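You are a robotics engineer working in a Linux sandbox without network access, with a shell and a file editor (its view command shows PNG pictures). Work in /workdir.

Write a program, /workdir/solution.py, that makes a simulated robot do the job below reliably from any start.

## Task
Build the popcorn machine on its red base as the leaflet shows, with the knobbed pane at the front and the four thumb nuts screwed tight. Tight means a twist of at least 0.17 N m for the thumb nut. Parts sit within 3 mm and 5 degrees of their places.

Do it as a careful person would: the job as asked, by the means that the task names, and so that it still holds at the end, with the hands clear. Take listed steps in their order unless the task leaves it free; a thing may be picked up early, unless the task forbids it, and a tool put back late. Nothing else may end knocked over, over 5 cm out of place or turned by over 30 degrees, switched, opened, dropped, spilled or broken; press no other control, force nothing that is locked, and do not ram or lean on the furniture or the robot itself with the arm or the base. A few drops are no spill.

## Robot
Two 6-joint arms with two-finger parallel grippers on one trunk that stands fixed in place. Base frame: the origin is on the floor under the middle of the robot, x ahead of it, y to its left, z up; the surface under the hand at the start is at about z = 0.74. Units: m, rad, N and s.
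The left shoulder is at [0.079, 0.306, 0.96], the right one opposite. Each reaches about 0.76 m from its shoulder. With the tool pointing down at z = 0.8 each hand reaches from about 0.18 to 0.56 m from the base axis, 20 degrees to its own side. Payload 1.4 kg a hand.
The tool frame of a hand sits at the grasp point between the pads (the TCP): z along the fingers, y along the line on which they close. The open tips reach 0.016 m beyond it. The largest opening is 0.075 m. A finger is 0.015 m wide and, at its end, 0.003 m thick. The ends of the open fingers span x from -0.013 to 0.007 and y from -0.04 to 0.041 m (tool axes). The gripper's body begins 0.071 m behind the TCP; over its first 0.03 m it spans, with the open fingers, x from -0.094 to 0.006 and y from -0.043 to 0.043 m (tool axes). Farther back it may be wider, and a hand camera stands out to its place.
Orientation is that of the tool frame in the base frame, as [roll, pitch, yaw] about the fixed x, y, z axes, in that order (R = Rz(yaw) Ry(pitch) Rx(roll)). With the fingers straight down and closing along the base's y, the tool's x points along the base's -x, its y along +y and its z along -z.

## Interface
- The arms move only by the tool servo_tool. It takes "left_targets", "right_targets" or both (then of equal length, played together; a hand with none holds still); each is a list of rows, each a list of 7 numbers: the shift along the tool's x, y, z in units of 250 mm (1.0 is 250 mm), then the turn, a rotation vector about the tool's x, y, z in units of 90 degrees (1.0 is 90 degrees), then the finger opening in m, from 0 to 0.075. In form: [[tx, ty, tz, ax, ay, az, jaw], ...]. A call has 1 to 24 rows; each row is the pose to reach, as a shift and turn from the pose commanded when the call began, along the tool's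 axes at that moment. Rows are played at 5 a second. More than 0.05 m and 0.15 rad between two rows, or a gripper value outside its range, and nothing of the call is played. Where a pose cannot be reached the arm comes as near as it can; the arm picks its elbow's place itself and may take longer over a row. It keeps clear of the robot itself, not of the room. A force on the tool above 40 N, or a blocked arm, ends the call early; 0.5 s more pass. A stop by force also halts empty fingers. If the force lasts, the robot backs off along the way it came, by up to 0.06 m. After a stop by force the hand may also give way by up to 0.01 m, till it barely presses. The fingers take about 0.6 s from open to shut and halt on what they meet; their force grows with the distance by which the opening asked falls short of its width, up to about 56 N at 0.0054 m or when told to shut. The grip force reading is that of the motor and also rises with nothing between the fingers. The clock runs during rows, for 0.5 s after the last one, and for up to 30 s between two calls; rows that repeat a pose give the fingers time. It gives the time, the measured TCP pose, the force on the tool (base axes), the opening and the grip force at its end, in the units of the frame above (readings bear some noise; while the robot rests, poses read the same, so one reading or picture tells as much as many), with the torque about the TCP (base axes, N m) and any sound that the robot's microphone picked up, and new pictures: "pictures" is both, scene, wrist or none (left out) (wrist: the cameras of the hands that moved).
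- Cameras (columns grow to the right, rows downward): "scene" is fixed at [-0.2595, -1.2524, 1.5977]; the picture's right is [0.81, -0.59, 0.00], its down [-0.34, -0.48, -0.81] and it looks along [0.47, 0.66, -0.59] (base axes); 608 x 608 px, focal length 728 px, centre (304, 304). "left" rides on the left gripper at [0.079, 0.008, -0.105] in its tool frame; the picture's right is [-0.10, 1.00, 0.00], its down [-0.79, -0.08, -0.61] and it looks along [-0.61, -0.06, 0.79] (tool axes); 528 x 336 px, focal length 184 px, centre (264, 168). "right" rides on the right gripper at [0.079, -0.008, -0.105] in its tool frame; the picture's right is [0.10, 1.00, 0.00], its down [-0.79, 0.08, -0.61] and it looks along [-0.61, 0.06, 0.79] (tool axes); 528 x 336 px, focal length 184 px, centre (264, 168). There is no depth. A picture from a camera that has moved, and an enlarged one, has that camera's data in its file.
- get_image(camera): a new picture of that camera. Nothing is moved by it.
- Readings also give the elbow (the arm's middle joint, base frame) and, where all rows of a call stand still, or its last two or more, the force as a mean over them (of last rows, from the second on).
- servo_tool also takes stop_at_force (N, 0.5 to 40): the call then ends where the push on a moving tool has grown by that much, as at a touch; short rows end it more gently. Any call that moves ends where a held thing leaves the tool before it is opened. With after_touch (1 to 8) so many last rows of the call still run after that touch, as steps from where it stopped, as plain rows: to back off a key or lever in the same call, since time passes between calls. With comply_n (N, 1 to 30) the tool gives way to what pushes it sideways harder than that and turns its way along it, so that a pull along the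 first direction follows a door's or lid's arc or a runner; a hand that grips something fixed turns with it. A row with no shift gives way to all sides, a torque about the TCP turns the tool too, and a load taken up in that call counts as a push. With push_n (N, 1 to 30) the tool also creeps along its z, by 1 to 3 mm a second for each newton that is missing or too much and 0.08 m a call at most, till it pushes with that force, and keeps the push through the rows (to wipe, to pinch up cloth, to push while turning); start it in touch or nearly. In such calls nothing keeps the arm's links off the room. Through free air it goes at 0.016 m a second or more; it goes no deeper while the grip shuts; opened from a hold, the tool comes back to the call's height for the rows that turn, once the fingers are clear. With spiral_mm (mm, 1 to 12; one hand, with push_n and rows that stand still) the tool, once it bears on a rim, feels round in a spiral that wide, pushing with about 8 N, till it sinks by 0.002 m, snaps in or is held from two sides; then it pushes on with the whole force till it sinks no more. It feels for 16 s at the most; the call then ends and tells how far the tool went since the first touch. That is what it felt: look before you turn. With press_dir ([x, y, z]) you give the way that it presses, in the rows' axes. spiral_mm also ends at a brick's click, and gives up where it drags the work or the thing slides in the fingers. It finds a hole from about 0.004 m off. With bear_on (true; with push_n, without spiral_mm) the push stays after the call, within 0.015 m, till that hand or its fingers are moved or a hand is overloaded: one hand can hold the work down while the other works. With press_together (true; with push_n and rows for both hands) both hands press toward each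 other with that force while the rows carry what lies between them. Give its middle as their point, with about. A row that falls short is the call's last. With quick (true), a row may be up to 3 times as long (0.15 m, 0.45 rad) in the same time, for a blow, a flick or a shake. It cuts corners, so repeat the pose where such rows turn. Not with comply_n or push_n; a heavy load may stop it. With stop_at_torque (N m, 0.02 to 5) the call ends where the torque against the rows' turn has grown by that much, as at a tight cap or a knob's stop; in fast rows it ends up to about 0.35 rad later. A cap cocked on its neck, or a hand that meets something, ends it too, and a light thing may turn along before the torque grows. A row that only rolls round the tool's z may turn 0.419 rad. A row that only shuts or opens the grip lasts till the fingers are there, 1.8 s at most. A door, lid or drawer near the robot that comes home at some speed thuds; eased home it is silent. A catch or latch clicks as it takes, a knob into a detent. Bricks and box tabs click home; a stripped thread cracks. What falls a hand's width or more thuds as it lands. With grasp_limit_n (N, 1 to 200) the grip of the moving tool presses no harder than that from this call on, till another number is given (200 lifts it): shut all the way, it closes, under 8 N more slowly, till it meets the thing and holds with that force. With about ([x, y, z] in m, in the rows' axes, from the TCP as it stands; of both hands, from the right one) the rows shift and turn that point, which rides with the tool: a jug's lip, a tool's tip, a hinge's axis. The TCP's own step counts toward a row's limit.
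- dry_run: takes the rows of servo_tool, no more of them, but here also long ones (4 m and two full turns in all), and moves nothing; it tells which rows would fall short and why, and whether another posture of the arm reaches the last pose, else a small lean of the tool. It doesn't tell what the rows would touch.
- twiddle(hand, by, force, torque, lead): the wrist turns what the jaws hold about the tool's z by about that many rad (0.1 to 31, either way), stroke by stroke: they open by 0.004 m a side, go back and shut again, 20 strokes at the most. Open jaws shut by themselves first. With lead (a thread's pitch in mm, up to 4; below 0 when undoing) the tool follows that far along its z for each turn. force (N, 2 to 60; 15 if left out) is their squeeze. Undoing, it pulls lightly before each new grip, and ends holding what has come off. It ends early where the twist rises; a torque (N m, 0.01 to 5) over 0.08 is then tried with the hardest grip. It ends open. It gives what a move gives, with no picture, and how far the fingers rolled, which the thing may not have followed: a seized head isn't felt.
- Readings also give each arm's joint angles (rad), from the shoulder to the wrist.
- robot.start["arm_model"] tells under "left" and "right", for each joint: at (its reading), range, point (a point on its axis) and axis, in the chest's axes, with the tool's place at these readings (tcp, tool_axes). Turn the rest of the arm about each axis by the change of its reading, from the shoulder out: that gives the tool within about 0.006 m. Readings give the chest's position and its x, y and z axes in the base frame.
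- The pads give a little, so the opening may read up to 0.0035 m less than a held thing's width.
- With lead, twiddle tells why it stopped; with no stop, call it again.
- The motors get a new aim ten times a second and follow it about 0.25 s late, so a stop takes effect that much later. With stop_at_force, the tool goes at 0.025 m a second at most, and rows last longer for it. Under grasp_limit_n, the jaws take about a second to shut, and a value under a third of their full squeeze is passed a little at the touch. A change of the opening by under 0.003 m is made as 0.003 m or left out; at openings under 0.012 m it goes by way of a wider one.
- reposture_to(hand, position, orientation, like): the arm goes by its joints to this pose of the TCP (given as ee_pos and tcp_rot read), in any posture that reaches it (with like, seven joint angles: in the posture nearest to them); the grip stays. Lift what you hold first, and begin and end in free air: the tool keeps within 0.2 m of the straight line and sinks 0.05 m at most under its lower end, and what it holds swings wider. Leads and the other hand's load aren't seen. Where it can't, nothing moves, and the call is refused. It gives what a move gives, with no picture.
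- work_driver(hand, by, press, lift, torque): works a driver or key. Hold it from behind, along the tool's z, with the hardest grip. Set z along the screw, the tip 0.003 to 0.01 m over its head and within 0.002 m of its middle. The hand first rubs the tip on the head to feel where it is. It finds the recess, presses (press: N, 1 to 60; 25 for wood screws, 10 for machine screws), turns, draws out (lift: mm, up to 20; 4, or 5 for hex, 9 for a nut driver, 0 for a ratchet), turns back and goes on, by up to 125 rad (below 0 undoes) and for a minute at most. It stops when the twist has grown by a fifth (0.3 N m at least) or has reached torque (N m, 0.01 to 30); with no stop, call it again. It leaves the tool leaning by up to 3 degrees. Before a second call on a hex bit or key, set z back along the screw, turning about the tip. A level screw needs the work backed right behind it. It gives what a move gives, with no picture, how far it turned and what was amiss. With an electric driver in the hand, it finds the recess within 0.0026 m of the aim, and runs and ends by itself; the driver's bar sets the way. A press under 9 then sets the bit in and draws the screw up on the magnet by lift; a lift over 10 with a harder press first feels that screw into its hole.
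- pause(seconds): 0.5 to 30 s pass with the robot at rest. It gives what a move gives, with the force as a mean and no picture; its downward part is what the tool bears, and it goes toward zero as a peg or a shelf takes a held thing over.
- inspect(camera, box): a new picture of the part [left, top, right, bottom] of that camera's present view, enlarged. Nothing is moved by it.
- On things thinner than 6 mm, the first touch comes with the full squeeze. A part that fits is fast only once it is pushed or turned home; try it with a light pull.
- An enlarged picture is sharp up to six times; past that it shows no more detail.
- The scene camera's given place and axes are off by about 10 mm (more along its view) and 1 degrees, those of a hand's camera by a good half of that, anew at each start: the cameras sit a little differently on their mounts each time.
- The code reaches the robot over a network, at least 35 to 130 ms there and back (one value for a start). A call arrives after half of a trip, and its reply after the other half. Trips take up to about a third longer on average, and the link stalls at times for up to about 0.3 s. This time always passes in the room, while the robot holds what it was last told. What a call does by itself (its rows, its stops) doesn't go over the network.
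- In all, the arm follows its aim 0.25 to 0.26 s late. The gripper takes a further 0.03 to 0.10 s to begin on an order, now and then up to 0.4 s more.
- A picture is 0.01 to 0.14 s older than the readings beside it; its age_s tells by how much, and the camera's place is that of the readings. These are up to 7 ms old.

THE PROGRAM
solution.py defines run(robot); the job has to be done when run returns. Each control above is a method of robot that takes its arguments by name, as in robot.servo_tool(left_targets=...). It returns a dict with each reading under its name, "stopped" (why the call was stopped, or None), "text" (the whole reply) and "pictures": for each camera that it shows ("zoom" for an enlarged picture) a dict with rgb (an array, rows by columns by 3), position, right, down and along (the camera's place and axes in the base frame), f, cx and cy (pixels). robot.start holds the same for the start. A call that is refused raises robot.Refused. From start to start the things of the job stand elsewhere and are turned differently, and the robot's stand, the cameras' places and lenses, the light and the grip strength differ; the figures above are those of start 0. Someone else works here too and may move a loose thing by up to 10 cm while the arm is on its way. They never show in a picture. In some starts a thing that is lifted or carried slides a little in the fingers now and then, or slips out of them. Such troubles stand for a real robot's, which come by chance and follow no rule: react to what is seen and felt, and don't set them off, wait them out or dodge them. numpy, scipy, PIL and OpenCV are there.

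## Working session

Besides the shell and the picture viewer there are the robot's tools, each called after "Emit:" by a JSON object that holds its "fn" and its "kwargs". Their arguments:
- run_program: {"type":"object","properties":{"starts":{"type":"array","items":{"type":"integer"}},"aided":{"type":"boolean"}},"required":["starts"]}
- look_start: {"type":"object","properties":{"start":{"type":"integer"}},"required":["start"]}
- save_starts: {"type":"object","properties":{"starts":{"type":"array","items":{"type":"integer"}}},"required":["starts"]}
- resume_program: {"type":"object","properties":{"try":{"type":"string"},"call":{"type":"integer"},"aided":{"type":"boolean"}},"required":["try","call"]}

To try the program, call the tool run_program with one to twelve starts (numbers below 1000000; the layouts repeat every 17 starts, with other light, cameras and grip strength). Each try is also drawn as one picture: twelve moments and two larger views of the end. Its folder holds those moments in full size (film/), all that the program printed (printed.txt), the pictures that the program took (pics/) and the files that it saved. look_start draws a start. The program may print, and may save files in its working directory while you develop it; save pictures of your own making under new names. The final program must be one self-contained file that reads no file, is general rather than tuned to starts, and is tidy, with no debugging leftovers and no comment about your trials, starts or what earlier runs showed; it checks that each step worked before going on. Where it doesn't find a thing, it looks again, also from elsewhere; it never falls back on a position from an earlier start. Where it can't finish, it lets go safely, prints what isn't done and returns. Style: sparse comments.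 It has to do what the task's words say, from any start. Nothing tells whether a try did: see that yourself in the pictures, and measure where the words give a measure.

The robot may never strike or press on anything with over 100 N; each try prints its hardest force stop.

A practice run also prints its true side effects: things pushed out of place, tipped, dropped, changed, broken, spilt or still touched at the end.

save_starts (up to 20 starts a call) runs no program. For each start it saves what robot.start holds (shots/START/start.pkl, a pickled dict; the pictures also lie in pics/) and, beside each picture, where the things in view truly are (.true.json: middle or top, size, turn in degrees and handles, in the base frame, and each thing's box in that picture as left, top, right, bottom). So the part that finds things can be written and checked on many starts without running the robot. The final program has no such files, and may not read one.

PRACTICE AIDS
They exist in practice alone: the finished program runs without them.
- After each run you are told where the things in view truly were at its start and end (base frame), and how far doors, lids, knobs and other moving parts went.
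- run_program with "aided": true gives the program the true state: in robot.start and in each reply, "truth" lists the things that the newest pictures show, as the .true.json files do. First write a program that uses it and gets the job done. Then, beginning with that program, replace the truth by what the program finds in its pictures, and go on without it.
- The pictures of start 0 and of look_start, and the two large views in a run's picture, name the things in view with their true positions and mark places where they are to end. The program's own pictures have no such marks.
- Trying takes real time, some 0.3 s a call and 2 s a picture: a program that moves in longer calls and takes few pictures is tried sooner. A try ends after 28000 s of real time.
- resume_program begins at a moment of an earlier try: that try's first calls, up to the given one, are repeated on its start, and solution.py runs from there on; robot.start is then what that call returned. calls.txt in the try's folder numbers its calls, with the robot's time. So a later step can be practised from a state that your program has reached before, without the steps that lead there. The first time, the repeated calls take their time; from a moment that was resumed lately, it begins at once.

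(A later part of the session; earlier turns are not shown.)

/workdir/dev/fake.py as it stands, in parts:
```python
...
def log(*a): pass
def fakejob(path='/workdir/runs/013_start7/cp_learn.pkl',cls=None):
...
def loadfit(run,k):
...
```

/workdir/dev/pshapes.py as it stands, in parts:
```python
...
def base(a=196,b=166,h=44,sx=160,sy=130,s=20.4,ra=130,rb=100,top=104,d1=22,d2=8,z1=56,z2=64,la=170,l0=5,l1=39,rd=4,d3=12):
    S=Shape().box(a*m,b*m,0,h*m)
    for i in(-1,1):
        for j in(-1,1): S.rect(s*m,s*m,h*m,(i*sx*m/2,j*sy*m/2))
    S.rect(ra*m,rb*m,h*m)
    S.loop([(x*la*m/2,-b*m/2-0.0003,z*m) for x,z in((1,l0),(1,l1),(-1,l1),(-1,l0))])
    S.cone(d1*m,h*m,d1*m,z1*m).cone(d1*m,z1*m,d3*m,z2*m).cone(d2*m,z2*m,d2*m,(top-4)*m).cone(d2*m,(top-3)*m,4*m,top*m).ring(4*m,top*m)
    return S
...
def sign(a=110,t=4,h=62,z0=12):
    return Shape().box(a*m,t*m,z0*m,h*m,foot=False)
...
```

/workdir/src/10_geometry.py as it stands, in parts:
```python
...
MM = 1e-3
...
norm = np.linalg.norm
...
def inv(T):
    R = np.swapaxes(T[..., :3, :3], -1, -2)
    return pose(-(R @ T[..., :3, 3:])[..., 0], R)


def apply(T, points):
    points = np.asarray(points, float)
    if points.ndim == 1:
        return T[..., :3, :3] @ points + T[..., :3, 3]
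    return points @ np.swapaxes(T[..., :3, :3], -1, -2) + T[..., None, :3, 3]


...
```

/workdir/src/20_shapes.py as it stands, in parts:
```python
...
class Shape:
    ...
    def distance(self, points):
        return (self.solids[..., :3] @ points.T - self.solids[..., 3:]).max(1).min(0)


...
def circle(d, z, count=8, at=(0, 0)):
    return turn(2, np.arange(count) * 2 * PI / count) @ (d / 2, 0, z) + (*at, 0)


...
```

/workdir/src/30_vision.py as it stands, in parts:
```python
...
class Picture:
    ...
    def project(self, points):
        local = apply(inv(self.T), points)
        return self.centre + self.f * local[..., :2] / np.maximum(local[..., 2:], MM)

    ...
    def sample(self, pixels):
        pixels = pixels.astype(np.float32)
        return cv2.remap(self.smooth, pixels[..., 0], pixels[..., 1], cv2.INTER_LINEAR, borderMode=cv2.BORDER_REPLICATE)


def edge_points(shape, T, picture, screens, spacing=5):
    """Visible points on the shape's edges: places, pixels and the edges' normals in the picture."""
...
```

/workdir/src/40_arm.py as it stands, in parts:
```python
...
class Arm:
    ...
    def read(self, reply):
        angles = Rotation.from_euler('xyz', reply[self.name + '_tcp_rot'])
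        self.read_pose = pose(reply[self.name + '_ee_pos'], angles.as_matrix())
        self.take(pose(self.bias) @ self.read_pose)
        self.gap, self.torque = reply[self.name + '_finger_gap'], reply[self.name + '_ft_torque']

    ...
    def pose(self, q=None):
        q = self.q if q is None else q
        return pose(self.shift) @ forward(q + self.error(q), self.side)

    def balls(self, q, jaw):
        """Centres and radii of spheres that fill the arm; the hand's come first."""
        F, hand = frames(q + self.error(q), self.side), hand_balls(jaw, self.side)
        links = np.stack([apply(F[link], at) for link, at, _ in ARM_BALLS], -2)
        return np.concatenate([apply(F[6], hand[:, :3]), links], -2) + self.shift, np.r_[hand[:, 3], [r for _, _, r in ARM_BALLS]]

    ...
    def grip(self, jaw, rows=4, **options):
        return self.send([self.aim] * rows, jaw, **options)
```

```bash
cd /workdir && python dev/m.py 034s31 835 838 841 850 851 852 871 872 2>&1 | tail -3; cat dev/m.py | head -20; sed -n 150,190p src/30_vision.py
```

```text
import sys,glob,cv2
sys.path.insert(0,'/workdir/dev')
from util import mont
ims=[];labels=[]
for k in sys.argv[1:]:
    if 's' in k or k[0]=='0': run=glob.glob('/workdir/runs/%s*'%k.replace('s','_start'))[0];continue
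    one=k.endswith('a') or k.endswith('b');f=sorted(glob.glob(run+'/fits/*_%s.jpg'%k.rstrip('ab')))[0];im=cv2.imread(f)[...,::-1]
    for i in (['ab'.index(k[-1])] if one else range(im.shape[1]//528)): ims.append(im[:,528*i:528*i+528]);labels.append(f.split('/')[-1][:-4])
mont(ims,3,'x',labels)
    solve = np.linalg.solve(J.T @ J / len(J) + 4 * np.linalg.inv(spread), J.T @ normals / len(J))
    return [nudge(T, solve @ (peak - reach)) for peak in peaks_of(response, count, 7)]


def merit(result, prior, spread):
    step = diff(result[0], prior)
    return result[1] - 0.004 * step @ np.linalg.solve(spread, step)


def fit(views, prior, spread, reach=40):
    starts = shifted(views[0], prior, spread, reach) + [prior]
    return max((refine(views, T, prior, spread) for T in starts), key=lambda result: merit(result, prior, spread))


def colour_scores(picture, pixels):
    """How much the pixels look like each of COLOURS, judged against the table's grey."""
    r, g, b = np.moveaxis(np.log(picture.sample(pixels) / picture.arm.grey + 0.03), -1, 0)

    def over(value, width=0.07):
        return 0.5 + 0.5 * np.tanh(value / width / 2)

    plain = over(0.3 - abs(r - g)) * over(0.38 - abs(g - b))
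    return np.stack([over(r - g - 0.6), over(g - b - 0.5) * over(0.65 - r + g), over(-0.3 - np.maximum(r, g)),
                     over(g - 0.1) * over(0.3 - r + g) * over(0.6 - g + b), plain], -1)


def colour_match(view, T):
    shape, picture, screens = view
    points = apply(T, shape.spots[:, :3])
    seen = picture.shows(points, [(shape, T, -2.2 * MM), *screens])
    if not seen.any():
        return 0.5
    scores = colour_scores(picture, picture.project(points[seen])[None])[0]
    kinds = shape.spots[seen, 3].astype(int)
    return np.mean([scores[kinds == kind, kind].mean() for kind in set(kinds)])
```

View /workdir/tmp/x.png

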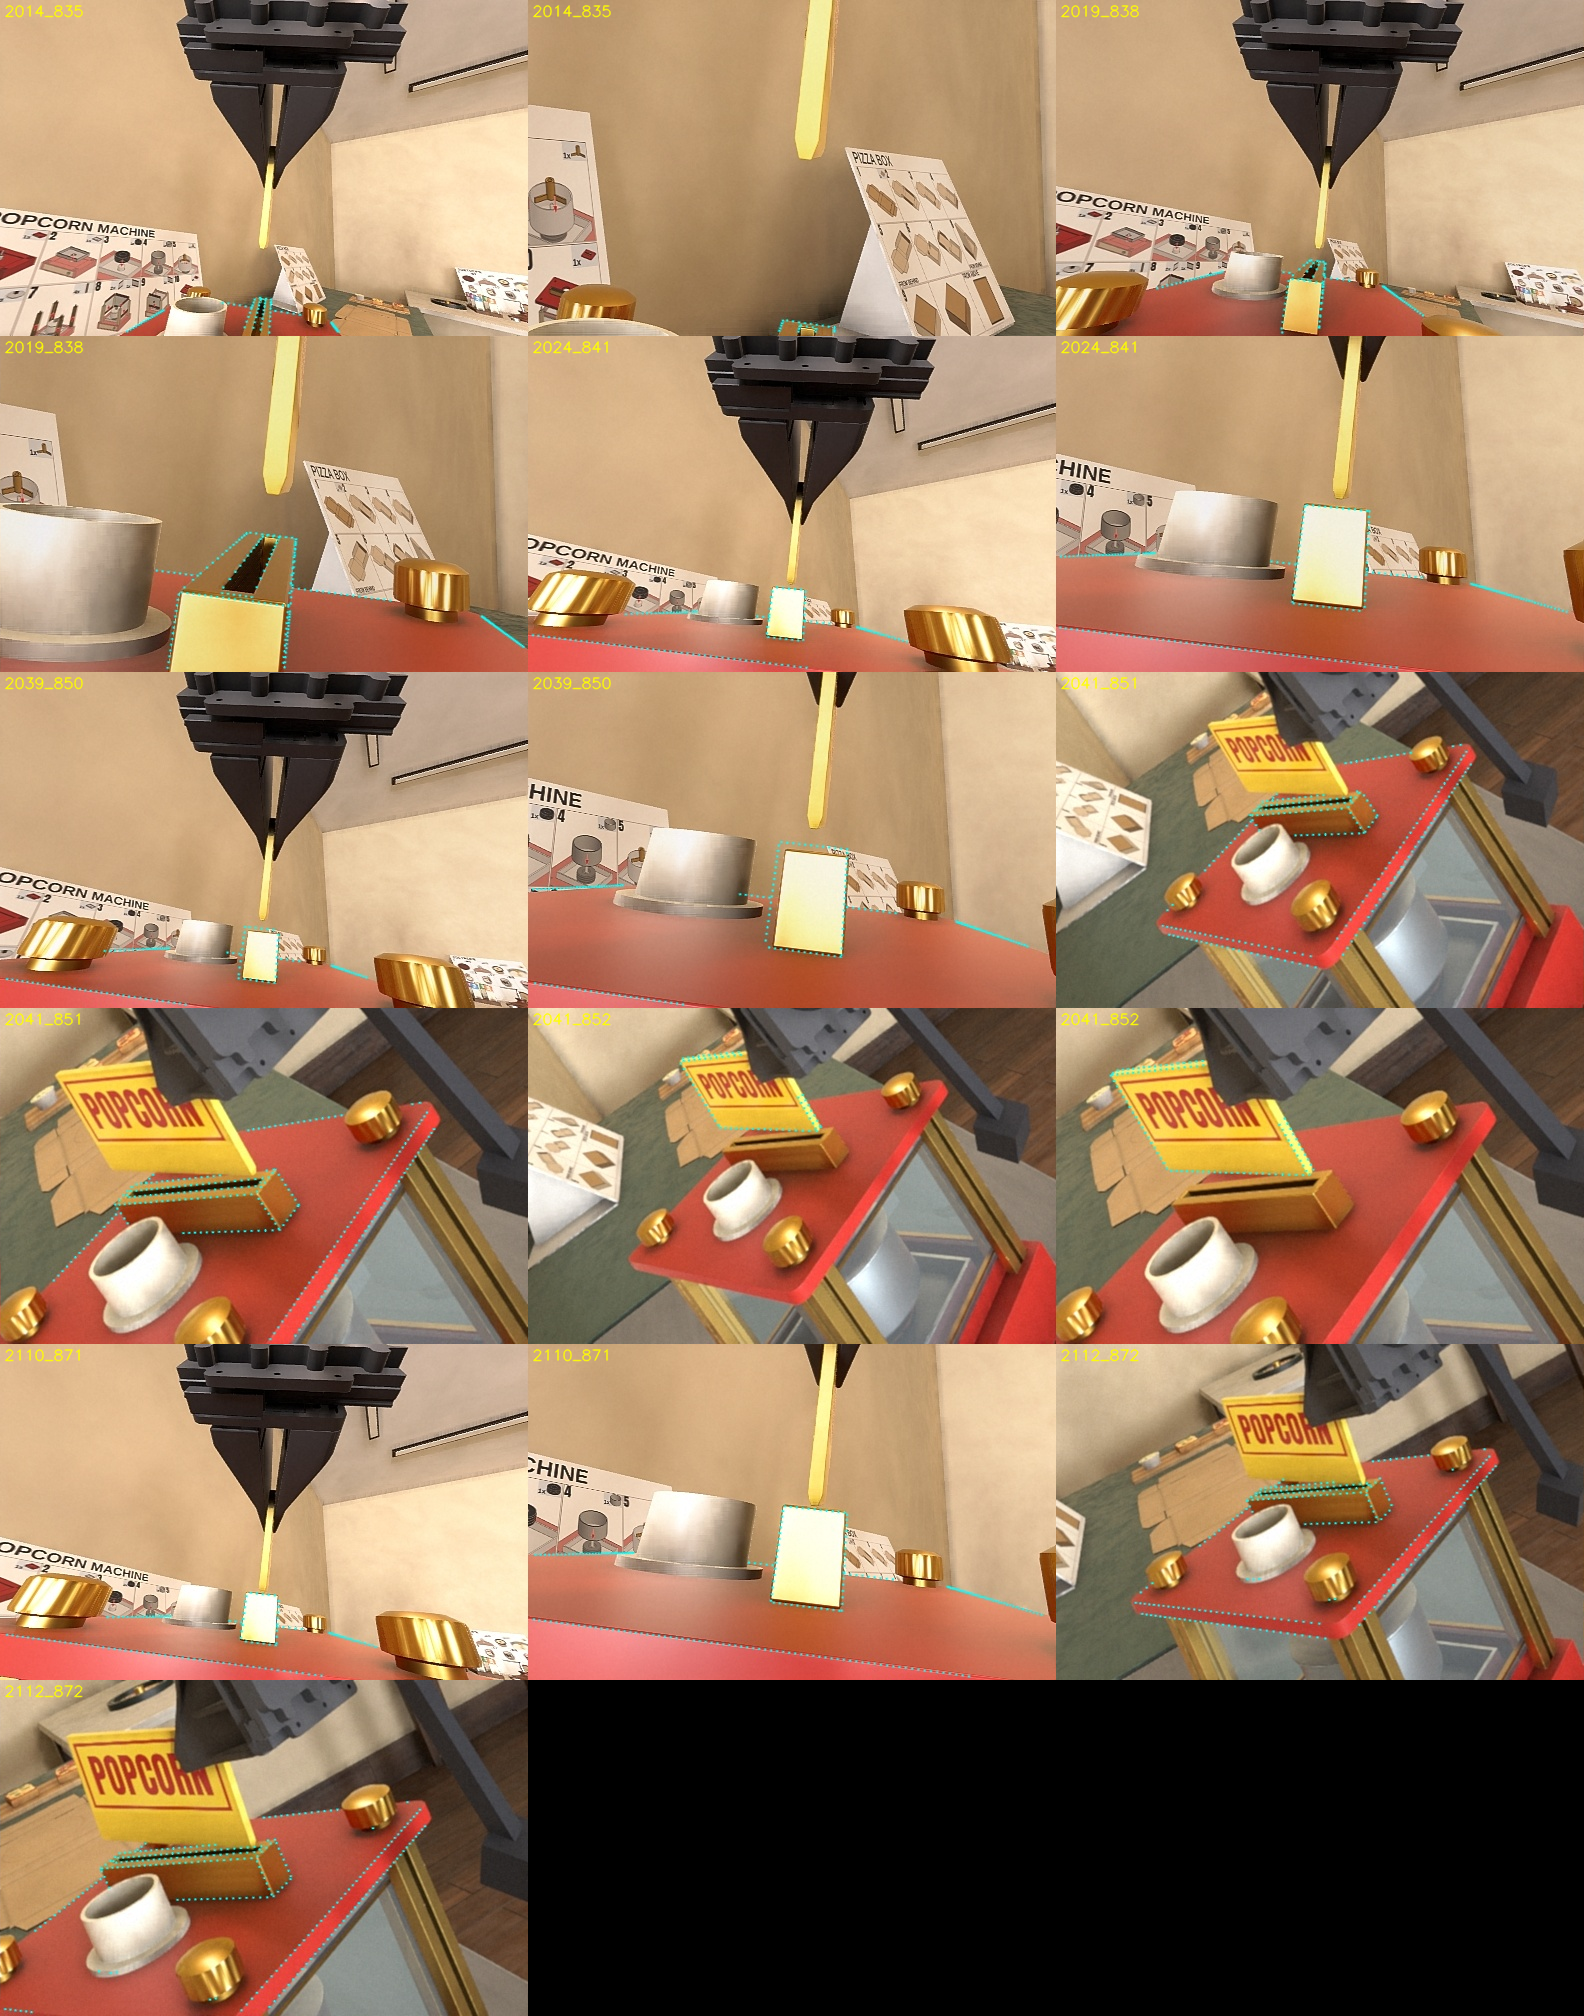

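```bash
cd /workdir && python - <<'E'
exec(open('/workdir/dev/fake.py').read())
np.set_printoptions(precision=1,suppress=True,linewidth=220)
ims=[]
for k in (852,855,873,876,882):
    name,T,prior,score,views=loadfit('034_start31',k)
    p=views[1][1];c=p.project(apply(T,np.array([[0,0,0.005]])))[0]
    x,y=int(c[0]),int(c[1]);im=p.rgb[max(y-70,0):y+70,max(x-110,0):x+110][::-1,::-1,::-1]
    ims.append(cv2.resize(im,(660,420),interpolation=cv2.INTER_CUBIC))
    print(k,apply(inv(T),p.T[:3,3])*1000,p.f)
name,T,prior,score,views=loadfit('034_start31',880)
ims.append(cv2.resize(views[1][1].rgb[::-1,::-1,::-1],(660,420)))
cv2.imwrite('tmp/x.png',np.vstack([np.hstack(ims[:2]),np.hstack(ims[2:4]),np.hstack(ims[4:])]))
E
for r in runs/034_start*; do echo $r $(awk '/STEP 19/{f=1} f' $r/log.txt | grep -a "slot\|PLACED\|TROUBLE" | cut -c1-60 | head -6| tr -s ' ' | tr '\n' ';'); done | cut -c1-300
```

```text
852 [-371.   224.9  194.1] 918.7
855 [-367.3  219.7  195.9] 918.7
873 [-355.7  292.   181.7] 918.7
876 [-368.5  285.3  179.3] 918.7
882 [-361.3  286.   171.3] 918.7
runs/034_start23 [1683] slot 1 0.12 1;[1710] PLACED sign [ -0.5 -2.1 0.5 -11. 1.6 2.7] 0.1;
runs/034_start25 [1977] slot 1 0.12 1;[2012] PLACED sign [ 0.4 0.7 0.2 1. -4.5 8.7] 0.12;
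runs/034_start26 [1747] slot 1 0.12 1;[1783] PLACED sign [-0.4 1. -0.3 -4. 0.1 2.9] 0.16;
runs/034_start27 [1577] slot 1 0.12 1;[1603] PLACED sign [ -0.9 2.3 -0.7 -10.3 0.3 0.4] 0.4;
runs/034_start28 [1693] slot 1 0.12 1;[1718] PLACED sign [ 1.3 1.1 -0.3 -3.1 -6.2 14.6] 0.43;
runs/034_start29
runs/034_start30 [1577] slot -1 0.12 1;[1599] PLACED sign [-0.8 -0.9 -5.2 -2.2 5.6 -7.8] 1.03;[1608] PLACED sign [-0.8 -1.7 -6.4 3. -1.2 -3.8] 1.29;[1609] TROUBLE the sign does not sit right persist>install:2;[1631] slot -1 0.12 1;[1655] PLACED sign [-0.5 -1.5 -2.8 19.3 -8.5 -1.4] 0.57;
runs/034_start31 [2021] slot -1 0.12 1;[2047] slot -1 0.12 -1;[2061] slot -1 0.12 1;[2078] slot -1 0.12 -1;[2092] TROUBLE the sign did not go in persist>install>seat:2;[2107] slot -1 0.12 1;
runs/034_start32 [1470] slot 1 0.12 1;[1497] PLACED sign [ 1.4 2.7 0.1 -38.1 -6.2 -5.2] 0.8;
runs/034_start35 [1747] slot -1 0.12 1;[1775] PLACED sign [-0.8 2.6 -0.1 -6.7 3.3 0.4] 0.42;
runs/034_start37 [3044] slot 1 0.12 1;[3069] PLACED sign [-0.6 -1.5 -0.3 -0.6 0.3 19.9] 0.28;
runs/034_start38 [1760] slot 1 0.12 1;[1789] PLACED sign [ 1.1 1.7 -0.6 -3.7 -2.9 6.6] 0.29;
```

View /workdir/tmp/x.png

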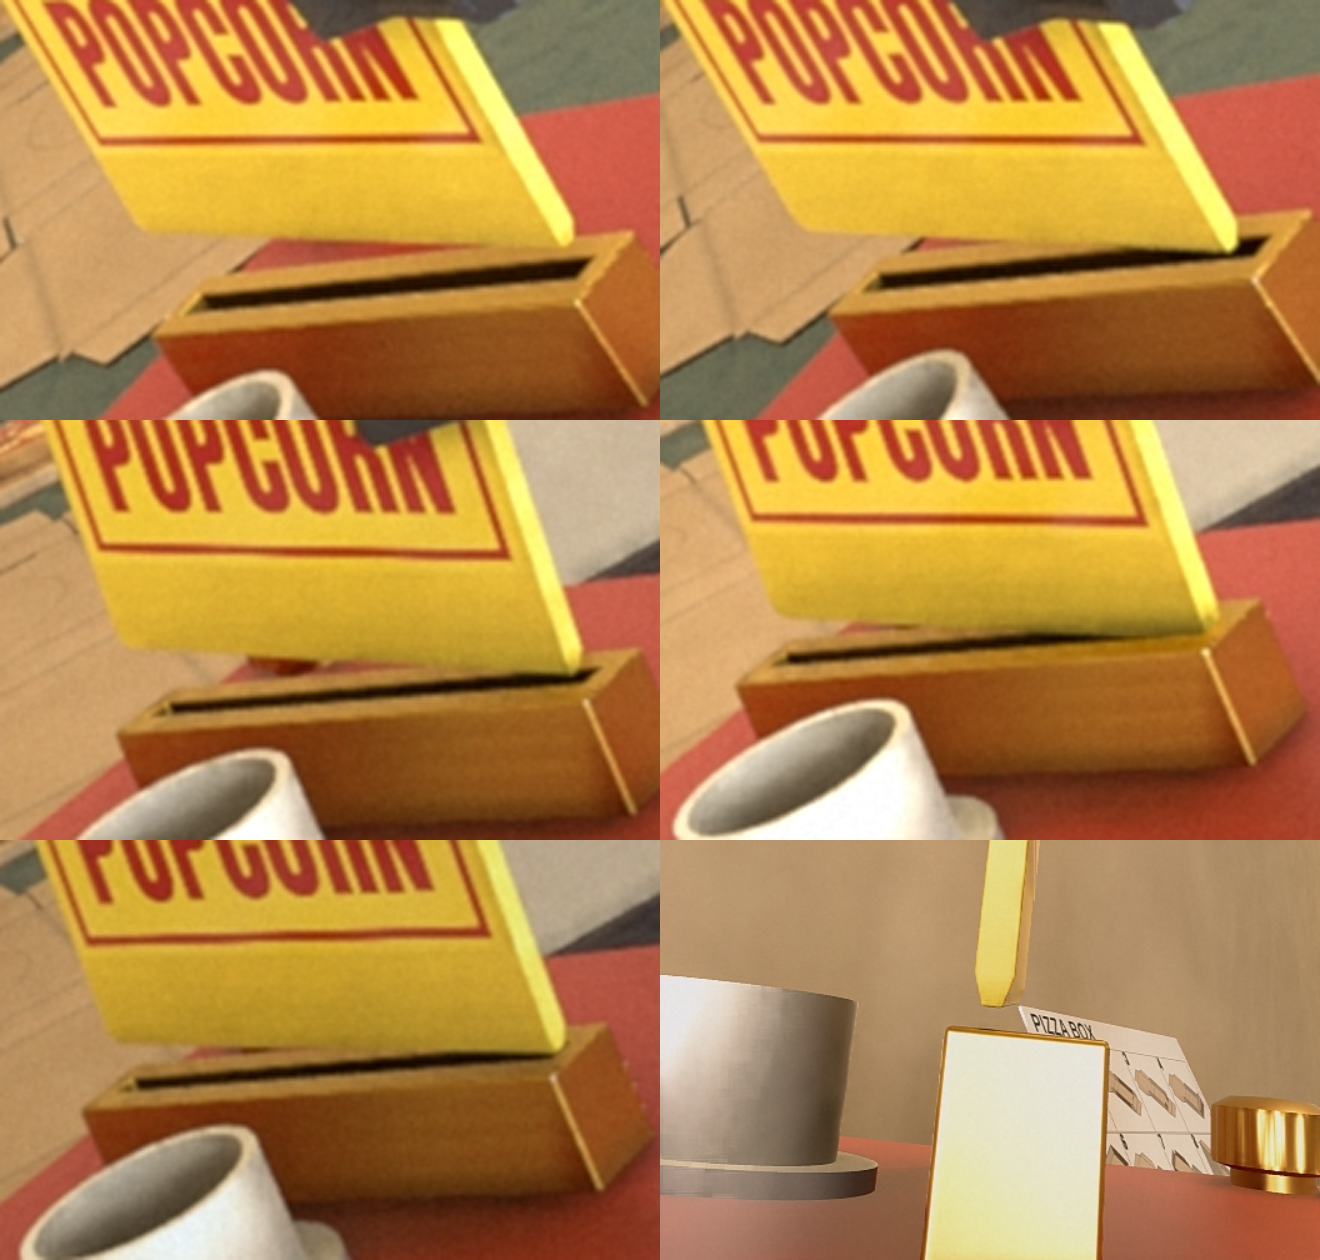

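```bash
cd /workdir && python - <<'E'
exec(open('/workdir/dev/fake.py').read())
np.set_printoptions(precision=1,suppress=True,linewidth=220)
ims=[]
for k in (873,876,882):
    name,T,prior,score,views=loadfit('034_start31',k)
    for shape,p,sc in views[1:]:
        c=p.project(apply(T,np.array([[0,0,0.025]])))[0];s=3
        im=cv2.resize(p.rgb,None,fx=s,fy=s,interpolation=cv2.INTER_CUBIC)
        for u,v in edge_points(shape,T,p,sc,4)[1]: cv2.circle(im,(int((u+.5)*s),int((v+.5)*s)),2,(0,255,255),-1)
        for u,v in edge_points(shape,prior,p,sc,4)[1]: cv2.circle(im,(int((u+.5)*s),int((v+.5)*s)),2,(0,0,255),-1)
        im=np.pad(im,((400,400),(400,400),(0,0)));x,y=(c*s+400).astype(int)
        ims.append(im[y-300:y+300,x-330:x+330][::-1,::-1,::-1])
im=cv2.imread('runs/034_start31/trouble_2091.jpg');ims.append(cv2.resize(im,(660,600)))
cv2.imwrite('tmp/x.png',np.vstack([np.hstack(ims[:2]),np.hstack(ims[2:4])]))
job=fakejob('/workdir/runs/034_start31/cp_trouble_2092.pkl');a=job.right;s=a.held
print('grip',s.grip[:3,3]*1000,s.grip[:3,2],'now',inv(s.local)[:3,3]*1000,inv(s.local)[:3,2]*100)
B=job.base.pose();print(apply(inv(B),s.pose()[:3,3])*1000)
c,r=a.balls(a.q,a.gap)
for t in job.things:
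    if t is not s:
        d=t.distance(c)-r
        if d.min()<.03: print(t.name,(d.min()*1000).round(1),apply(inv(a.pose()),c[d.argmin()])*1000,r[d.argmin()])
E
grep -n "def hand_balls" -B3 -A22 src/20_shapes.py
```

```text
grip [-45.   0.  48.] [ 1.   0.  -0.3] now [-48.4  -0.   53.8] [ 96.4  -0.7 -26.4]
[ -0.7  -8.7 165.1]
238-    return shape
239-
240-
241:def hand_balls(jaw, side):
242-    """Spheres (x, y, z, radius) that fill the hand, in the tool frame."""
243-    balls = []
244-    for z, r in ((14.5, 1.5), (9, 2), (2, 2.5), (-7, 3.5), (-17, 5), (-29, 7.5), (-43, 10.5), (-55, 12)):
245-        back = max(z - 22 - max(0, -z - 25), -94) + r
246-        for x in np.linspace(7 - r, back, int((7 - r - back) / max(2 * r, 7)) + 2):
247-            balls += [(x, way * (jaw / 2 / MM + r), z, r) for way in (-1, 1)]
248-    balls += [(x, y, -73, 20) for x in (-81, -56, -31, -7) for y in (-30, 0, 30)]
249-    balls += [(-44, 0, z, 36) for z in (-100, -130, -165)] + [(-84, 0, -92, 18)]
250-    rail = 50 + (75 - max(jaw / MM - 18, 0)) / 2
251-    balls += [(-52, y, -60, 9) for y in np.outer((-1, 1), np.linspace(45, rail, 4)).ravel()]
252-    balls += [(x, 8 * side, -106, 14) for x in (0, 20, 40, 60)] + [(87, 8 * side, -110, CAMERA)]
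253-    return np.array(balls) * MM
254-
255-
```

View /workdir/tmp/x.png

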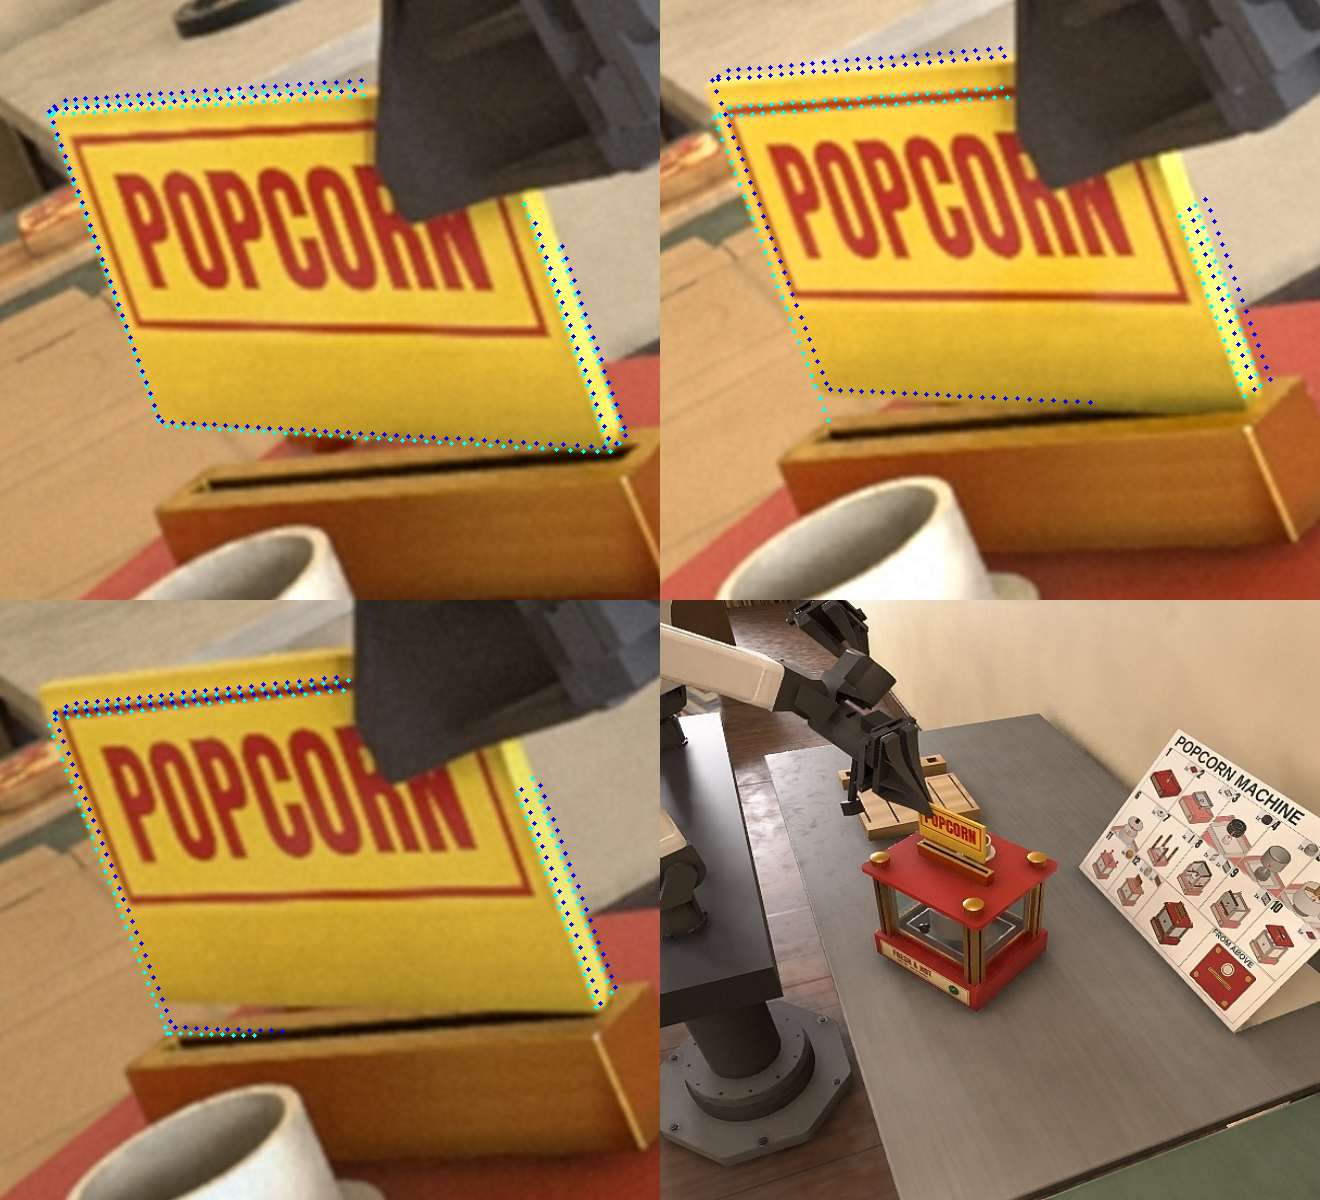

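```bash
cd /workdir && cat > dev/t72.py <<'E'
exec(open('/workdir/dev/fake.py').read())
import re
ims={1:[],-1:[]}
xs,zs=np.arange(-60,60,.125),np.arange(66,-4,-.125)
for d in sorted(glob.glob('/workdir/runs/03[34]_start*')):
    L=[l for l in open(d+'/log.txt') if ' sign/' in l and ' fit ' in l]
    n=0
    for l in L[:6]:
        w=l.split()
        if float(w[4])<.72: continue
        name,T,prior,score,views=loadfit(d.split('/')[-1]+'/../'+d.split('/')[-1],w[2].split('_')[1])
        p=views[0][1];e=apply(inv(T),p.T[:3,3]);s=int(np.sign(e[1]))
        if abs(e[1])/norm(e)<.55: continue
        P=np.dstack([*np.meshgrid(xs,zs),np.zeros((len(zs),len(xs)))])[...,[0,2,1]]*MM+(0,s*.002,0)
        ims[s].append(p.sample(p.project(apply(T,P))))
print({k:len(v) for k,v in ims.items()})
M={k:np.median(v,0) for k,v in ims.items() if v}
cv2.imwrite('/workdir/tmp/x.png',np.hstack(list(M.values()))[...,::-1])
for k,m in M.items():
    g=m[...,1]
    row=g[(zs>25)&(zs<27)].mean(0);col=g[:,abs(abs(xs)-47)<.7].mean(1)
    print(k,'x',[(xs[i],int(row[i])) for i in range(0,len(xs),4) if 47<abs(xs[i])<57])
    print(k,'z',[(zs[i],int(col[i])) for i in range(0,len(zs),4) if 17<zs[i]<24 or 54<zs[i]<64])
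E
python dev/t72.py | sed 's/np.float64//g' | tr -d ' '; sed -n 1,110p src/20_shapes.py | grep -n "def \|class "
```

```text
{1:6,-1:60}
1x[((-56.5),132),((-56.0),136),((-55.5),143),((-55.0),158),((-54.5),171),((-54.0),180),((-53.5),184),((-53.0),186),((-52.5),181),((-52.0),170),((-51.5),151),((-51.0),128),((-50.5),113),((-50.0),113),((-49.5),123),((-49.0),146),((-48.5),166),((-48.0),183),((-47.5),190),((47.5),198),((48.0),189),((48.5),171),((49.0),139),((49.5),112),((50.0),105),((50.5),123),((51.0),150),((51.5),170),((52.0),184),((52.5),190),((53.0),189),((53.5),185),((54.0),180),((54.5),172),((55.0),162),((55.5),152),((56.0),145),((56.5),137)]
1z[((63.5),107),((63.0),110),((62.5),116),((62.0),120),((61.5),124),((61.0),127),((60.5),130),((60.0),133),((59.5),136),((59.0),136),((58.5),128),((58.0),115),((57.5),103),((57.0),97),((56.5),102),((56.0),114),((55.5),127),((55.0),135),((54.5),141),((23.5),197),((23.0),193),((22.5),184),((22.0),166),((21.5),140),((21.0),119),((20.5),118),((20.0),138),((19.5),165),((19.0),183),((18.5),192),((18.0),193),((17.5),190)]
-1x[((-56.5),116),((-56.0),139),((-55.5),163),((-55.0),182),((-54.5),200),((-54.0),205),((-53.5),209),((-53.0),212),((-52.5),211),((-52.0),203),((-51.5),185),((-51.0),151),((-50.5),116),((-50.0),96),((-49.5),100),((-49.0),135),((-48.5),172),((-48.0),202),((-47.5),215),((47.5),208),((48.0),202),((48.5),185),((49.0),161),((49.5),134),((50.0),114),((50.5),113),((51.0),129),((51.5),155),((52.0),180),((52.5),195),((53.0),201),((53.5),200),((54.0),192),((54.5),179),((55.0),161),((55.5),142),((56.0),123),((56.5),113)]
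-1z[((63.5),132),((63.0),139),((62.5),149),((62.0),168),((61.5),182),((61.0),194),((60.5),201),((60.0),204),((59.5),206),((59.0),205),((58.5),192),((58.0),162),((57.5),124),((57.0),97),((56.5),99),((56.0),129),((55.5),168),((55.0),195),((54.5),205),((23.5),214),((23.0),211),((22.5),198),((22.0),171),((21.5),132),((21.0),102),((20.5),99),((20.0),127),((19.5),169),((19.0),193),((18.5),206),((18.0),208),((17.5),205)]
3:class Shape:
6:    def __init__(self, period=0.0):
15:    def path(self, points, closed=False):
21:    def rect(self, a, b, z, at=(0, 0)):
24:    def ring(self, d, z, at=(0, 0)):
27:    def solid(self, planes, points, opaque=True):
34:    def block(self, a, b, z0, z1, at=(0, 0), opaque=True):
39:    def box(self, a, b, z0, z1, at=(0, 0)):
44:    def outline(self, d0, z0, d1, z1, at=(0, 0)):
48:    def drum(self, d0, z0, d1, z1, at=(0, 0)):
54:    def cone(self, d0, z0, d1, z1, at=(0, 0)):
57:    def tube(self, d, wall, z0, z1):
63:    def paint(self, colour, points):
68:    def add(self, other, T=np.eye(4), edges=True):
80:    def segments(self, eye):
90:    def hides(self, points, eye, grow):
98:    def distance(self, points):
108:def circle(d, z, count=8, at=(0, 0)):[ WARN:0@5.598] global loadsave.cpp:1063 imwrite_ Unsupported depth image for selected encoder is fallbacked to CV_8U.
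```

View /workdir/tmp/x.png

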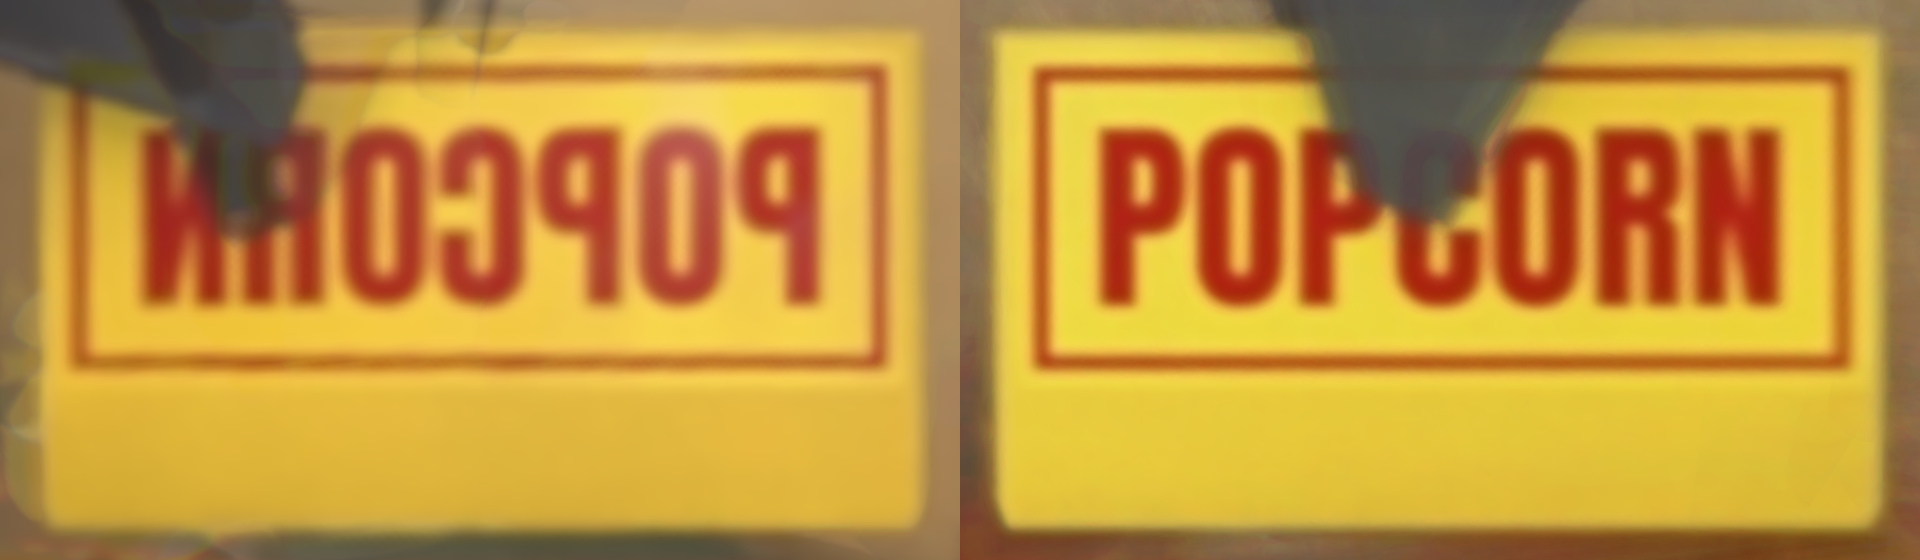

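```bash
cd /workdir && for s in 35 37 25 38; do echo "== $s"; grep -a "TEST\|turn over\|locate\|TROUBLE\|STEP 1[4-9]\|gap nut\|gap cup" runs/034_start$s/log.txt | awk '/STEP 14/{f=1} f' | sed 's/np.float64//g;s/array//g;s/persist>install>//' | cut -c1-170 | awk '{n=substr($1,2,length($1)-2)+0; if(!/gap/ || n-last>30) print; if(/gap/) last=n}' | head -24; done
```

```text
== 35
[1027] STEP 14 ('nut',) wall 2175 cpu 280 sim 1602
[1027] TEST TIP
[1027] turn over right 16.42 0.0 82.0 44.0 38.0 [ 382.6 -704.5  753.2]
[1036] gap nut 23.9
[1059] locate nut [((0.19), ([9.1, 9.2, 0.1])), ((0.23), ([ 0.4,  7.2, 18. ])), ((0.17), ([ 5.1, 11.9, 18.9]))]
[1093] locate nut [((0.21), ([9.6, 8.8, 0. ])), ((0.19), ([-6. ,  6.6, 15.5])), ((0.28), ([ 7.9,  9.3, 20.3]))]
[1095] locate nut [((0.07), ([ -4.6,  -2.9, -19.7])), ((0.36), ([-9.1, -4.7, -2.8])), ((0.11), ([-0.8, -3.9, -4.2]))]
[1095] TEST TIPPED 0.01
[1105] gap nut 23.4
[1110] TROUBLE the nut is not where it was start_nut>approach>travel>glide>send>send:747
[1121] locate nut [((0.57), ([ 2.9,  1.1, -2.1])), ((0.1), ([ 9.1, -0.9,  5.1])), ((0.36), ([ 2.9,  1.2, 16.2]))]
[1264] STEP 15 ('nut',) wall 2965 cpu 317 sim 2096
[1272] gap nut 23.4
[1394] STEP 16 ('nut',) wall 3616 cpu 325 sim 2390
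[1405] gap nut 23.7
[1519] STEP 17 ('nut',) wall 4268 cpu 334 sim 2683
[1519] turn over right 4.9 90.0 15.0 28.0 47.0 [ 422.5 -702.1  744.2]
[1530] gap nut 23.9
[1542] TROUBLE the nut is not where it was fetch:1612
[1551] locate nut [((0.7), ([-0.7,  0. , -1.7])), ((0.13), ([-5.6, -4. , 10.3])), ((0.47), ([-1. ,  0.4, 17. ]))]
[1690] STEP 18 ('cup',) wall 4992 cpu 348 sim 3040
[1699] gap cup 39.0
[1725] STEP 19 ('sign',) wall 5064 cpu 354 sim 3091
== 37
[1136] STEP 14 ('nut',) wall 2930 cpu 306 sim 1759
[1145] gap nut 23.8
[1274] STEP 15 ('nut',) wall 3640 cpu 317 sim 2079
[1274] TEST TIP
[1274] turn over right 16.07 0.0 82.0 44.0 38.0 [ 268.6 -617.4  754.5]
[1275] TEST TIP failed the right arm was stopped on its way
[1278] TEST TIP
[1278] turn over right 16.19 0.0 82.0 44.0 38.0 [ 201.1 -583.1  754.5]
[1290] gap nut 23.2
[1312] locate nut [((0.09), ([14.6, -7.3, -0. ])), ((0.0), ([ -27. , -195.5,   13.8])), ((0.07), ([17.5, -9.4, 17.4]))]
[1346] locate nut [((0.09), ([14.6, -7.3, -0. ])), ((0.0), ([  -3. , -192.8,   17.8])), ((0.08), ([14.6, -7.7, 16.5]))]
[1378] locate nut [((0.11), ([14.6, -7.3, -0. ])), ((0.0), ([ -12.8, -192.6,   10.8])), ((0.09), ([14.6, -7.7, 16.5]))]
[1378] TEST TIP failed the nut was not found again
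[1383] TROUBLE the nut is not where it was fetch>pick>pick>grasp:1503
[1394] locate nut [((0.09), ([14.2, -8.4, -0. ])), ((0.0), ([249.6, -36.2,  11.6])), ((0.0), ([268.8, -42. ,  16.4]))]
[1427] locate nut [((0.08), ([14.2, -8.4, -0. ])), ((0.01), ([274. , 236.9,  11.8])), ((0.1), ([13.7, -7.4, 18. ]))]
[1459] locate nut [((0.1), ([14.2, -8.4, -0. ])), ((0.0), ([  42.2, -186.5,   14.5])), ((0.12), ([13.7, -7.4, 18. ]))]
[1460] TROUBLE the nut was not found again persist>refind>search:2267
[1470] locate nut [((0.08), ([13.7, -6.1,  0. ])), ((0.09), ([520. , 480.7,  12.8])), ((0.0), ([562.2, 521.9,  17.3]))]
[1502] locate nut [((0.08), ([13.7, -6.2,  0. ])), ((0.0), ([ -12.1, -199.4,   13.5])), ((0.09), ([13.9, -6. , 17.1]))]
[1534] locate nut [((0.09), ([13.7, -6.2,  0. ])), ((0.01), ([282.7, 716.8,  12.9])), ((0.11), ([13.9, -6. , 17.1]))]
[1535] TROUBLE the nut was not found again persist>refind>search:2267
[1545] locate nut [((0.09), ([ 17.1, -10.7,  -0. ])), ((0.0), ([  90.6, -188. ,   16.1])), ((0.1), ([ 17.3, -11.4,  17. ]))]
[1577] locate nut [((0.09), ([ 17.1, -10.7,  -0. ])), ((0.0), ([  11.6, -192.5,   17.3])), ((0.1), ([ 17.3, -11.4,  17. ]))]
== 25
[848] STEP 14 ('nut',) wall 1972 cpu 227 sim 1326
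[857] gap nut 23.8
[988] STEP 15 ('nut',) wall 2628 cpu 235 sim 1643
[996] gap nut 23.8
[1140] STEP 16 ('nut',) wall 3223 cpu 249 sim 1941
[1151] gap nut 23.8
[1280] STEP 17 ('nut',) wall 3976 cpu 259 sim 2256
[1280] TEST TIP
[1280] turn over right 16.07 0.0 82.0 44.0 38.0 [ 244.3 -627.4  754.3]
[1289] gap nut 23.8
[1313] locate nut [((0.15), ([12.4,  7.8, -0. ])), ((0.0), ([ 268.6, -169.6,    7.1])), ((0.17), ([13.2,  7.3, 15.3]))]
[1347] locate nut [((0.18), ([14.1,  7. , -0. ])), ((0.0), ([ 491.5, -148.9,   10.2])), ((0.19), ([14.3,  5.7, 16.5]))]
[1379] locate nut [((0.17), ([12.4,  7.8, -0. ])), ((0.02), ([131.5, 843.6,  15.8])), ((0.2), ([13.2,  6.3, 16.6]))]
[1379] TEST TIP failed the nut was not found again
[1379] TEST TIP
[1379] turn over right 16.26 0.0 82.0 44.0 38.0 [ 366.8 -638.1  754.1]
[1383] TEST TIP failed the nut is not where it was
[1389] TROUBLE the nut is not where it was fetch>pick>pick>grasp:1503
[1400] locate nut [((0.15), ([11.3,  6.6,  0. ])), ((0.0), ([141. , -67.5,  12.3])), ((0.23), ([11.8,  6.2, 16.5]))]
[1433] locate nut [((0.2), ([11.3,  6.6,  0. ])), ((0.0), ([ 499.6, -152.7,    9.8])), ((0.22), ([11.8,  6.2, 16.5]))]
[1465] locate nut [((0.17), ([11.3,  6.6,  0. ])), ((0.01), ([ 558.9, -151.5,    9.6])), ((0.23), ([13.3,  6.5, 16.3]))]
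[1466] TROUBLE the nut was not found again persist>refind>search:2267
[1476] locate nut [((0.13), ([11.1,  8.5, -0.1])), ((0.0), ([149.1, -62.1,  11.3])), ((0.21), ([10. ,  8.5, 17.3]))]
[1508] locate nut [((0.15), ([12.9,  6.9,  0. ])), ((0.0), ([ 487. , -152.5,    8.9])), ((0.21), ([10. ,  8.5, 17.3]))]
== 38
[884] STEP 14 ('nut',) wall 2134 cpu 250 sim 1345
[893] gap nut 23.8
[1159] TROUBLE the nut did not come tight tighten:2167
[1247] STEP 15 ('nut',) wall 3477 cpu 259 sim 1927
[1255] gap nut 23.8
[1377] STEP 16 ('nut',) wall 4113 cpu 267 sim 2227
[1385] gap nut 23.0
[1501] STEP 17 ('nut',) wall 4794 cpu 276 sim 2531
[1510] gap nut 23.8
[1641] STEP 18 ('cup',) wall 5538 cpu 284 sim 2846
[1641] TEST TIP
[1641] turn over right 16.48 0.0 82.0 44.0 38.0 [ 334.1 -691.4  765.7]
[1649] gap cup 38.6
[1671] locate cup [((0.18), ([ 7.9, 10.8,  0.4])), ((0.51), ([-6.8, -1.6, 18.2])), ((0.13), ([295.4, 131.4,  25.1]))]
[1673] locate cup [((0.08), ([ 11.5,  17.6, -18.4])), ((0.58), ([-0.7,  0.6,  0.9])), ((0.18), ([39.5, 43. , 25.5]))]
[1673] TEST TIPPED 0.38
[1674] turn over right 4.72 67.0 9.0 28.0 47.0 [ 444.8 -702.2  745.3]
[1681] gap cup 38.6
[1693] TROUBLE the cup is not where it was fetch:1612
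[1701] locate cup [((0.72), ([1.1, 1.7, 0.6])), ((0.09), ([-28.2,  19.3,  22. ])), ((0.05), ([ 54.8, -41.3,  34.1]))]
[1715] TROUBLE the cup is not where it was seat>approach>travel>glide>send>send:747
[1729] locate cup [((0.32), ([276.8, 309.1,   0.1])), ((0.23), ([275.3, 288.5,  21.3])), ((0.31), ([246.5, 303.5,  38.9]))]
[1731] locate cup [((0.1), ([ 6.1, -1.2, -0.1])), ((0.13), ([  5. , -85.4,  18.2])), ((0.42), ([22.4, 85.4, 31.6]))]
[1732] TROUBLE the cup cannot be turned upright fetch>turn_over:1712
```

```bash
cd /workdir && ls runs/034_start{25,37,38,35}/{lost,posture,tipped}* | sed 's/runs.034_//' | tr '\n' ' '; python - <<'E'
import cv2,numpy as np,glob
fs=[sorted(glob.glob('/workdir/runs/034_start%d/lost_*.png'%s))[k] for s,k in((25,1),(25,2),(37,0),(37,1),(38,-1))]+sorted(glob.glob('/workdir/runs/034_start38/posture*.png'))[-1:]
print(fs)
ims=[cv2.imread(f) for f in fs]
cv2.imwrite('/workdir/tmp/x.png',np.vstack([np.hstack(ims[:3]),np.hstack(ims[3:])]))
E
```

```text
start25/lost_1305.png start25/lost_1310.png start25/lost_1392.png start25/lost_1397.png start25/lost_1468.png start25/lost_1473.png start25/lost_1543.png start25/lost_1548.png start25/lost_1618.png start25/lost_1623.png start25/lost_164.png start25/lost_169.png start25/lost_1693.png start25/lost_1698.png start25/lost_1768.png start25/lost_1773.png start25/lost_1843.png start25/lost_1848.png start35/lost_1051.png start35/lost_1056.png start35/lost_1116.png start35/lost_1547.png start35/lost_181.png start35/lost_186.png start35/lost_668.png start35/posture_1095.png start35/posture_1121.png start35/posture_1551.png start35/tipped_1095.jpg start37/lost_1304.png start37/lost_1309.png start37/lost_1386.png start37/lost_1391.png start37/lost_1462.png start37/lost_1467.png start37/lost_1537.png start37/lost_1542.png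 start37/lost_1612.png start37/lost_1617.png start37/lost_1687.png start37/lost_1692.png start37/lost_1762.png start37/lost_1767.png start37/lost_1837.png start37/lost_1842.png start37/lost_1919.png start37/lost_1924.png start37/lost_1995.png start37/lost_2000.png start37/lost_2070.png start37/lost_2075.png start37/lost_2145.png start37/lost_2150.png start37/lost_2220.png start37/lost_2225.png start37/lost_2295.png start37/lost_2300.png start37/lost_2370.png start37/lost_2375.png start37/lost_2453.png start37/lost_2458.png start37/lost_2529.png start37/lost_2534.png start37/lost_2604.png start37/lost_2609.png start37/lost_2679.png start37/lost_2684.png start37/lost_2754.png start37/lost_2759.png start37/lost_2829.png start37/lost_2834.png start37/lost_2904.png start37/lost_2909.png start38/lost_1663.png start38/lost_1668.png start38/lost_1697.png start38/lost_1721.png start38/lost_1726.png start38/posture_1673.png start38/posture_1701.png start38/posture_1731.png start38/tipped_1673.jpg ['/workdir/runs/034_start25/lost_1310.png', '/workdir/runs/034_start25/lost_1392.png', '/workdir/runs/034_start37/lost_1304.png', '/workdir/runs/034_start37/lost_1309.png', '/workdir/runs/034_start38/lost_1726.png', '/workdir/runs/034_start38/posture_1731.png']ls: cannot access 'runs/034_start25/posture*': No such file or directory
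ls: cannot access 'runs/034_start25/tipped*': No such file or directory
ls: cannot access 'runs/034_start37/posture*': No such file or directory
ls: cannot access 'runs/034_start37/tipped*': No such file or directory
```

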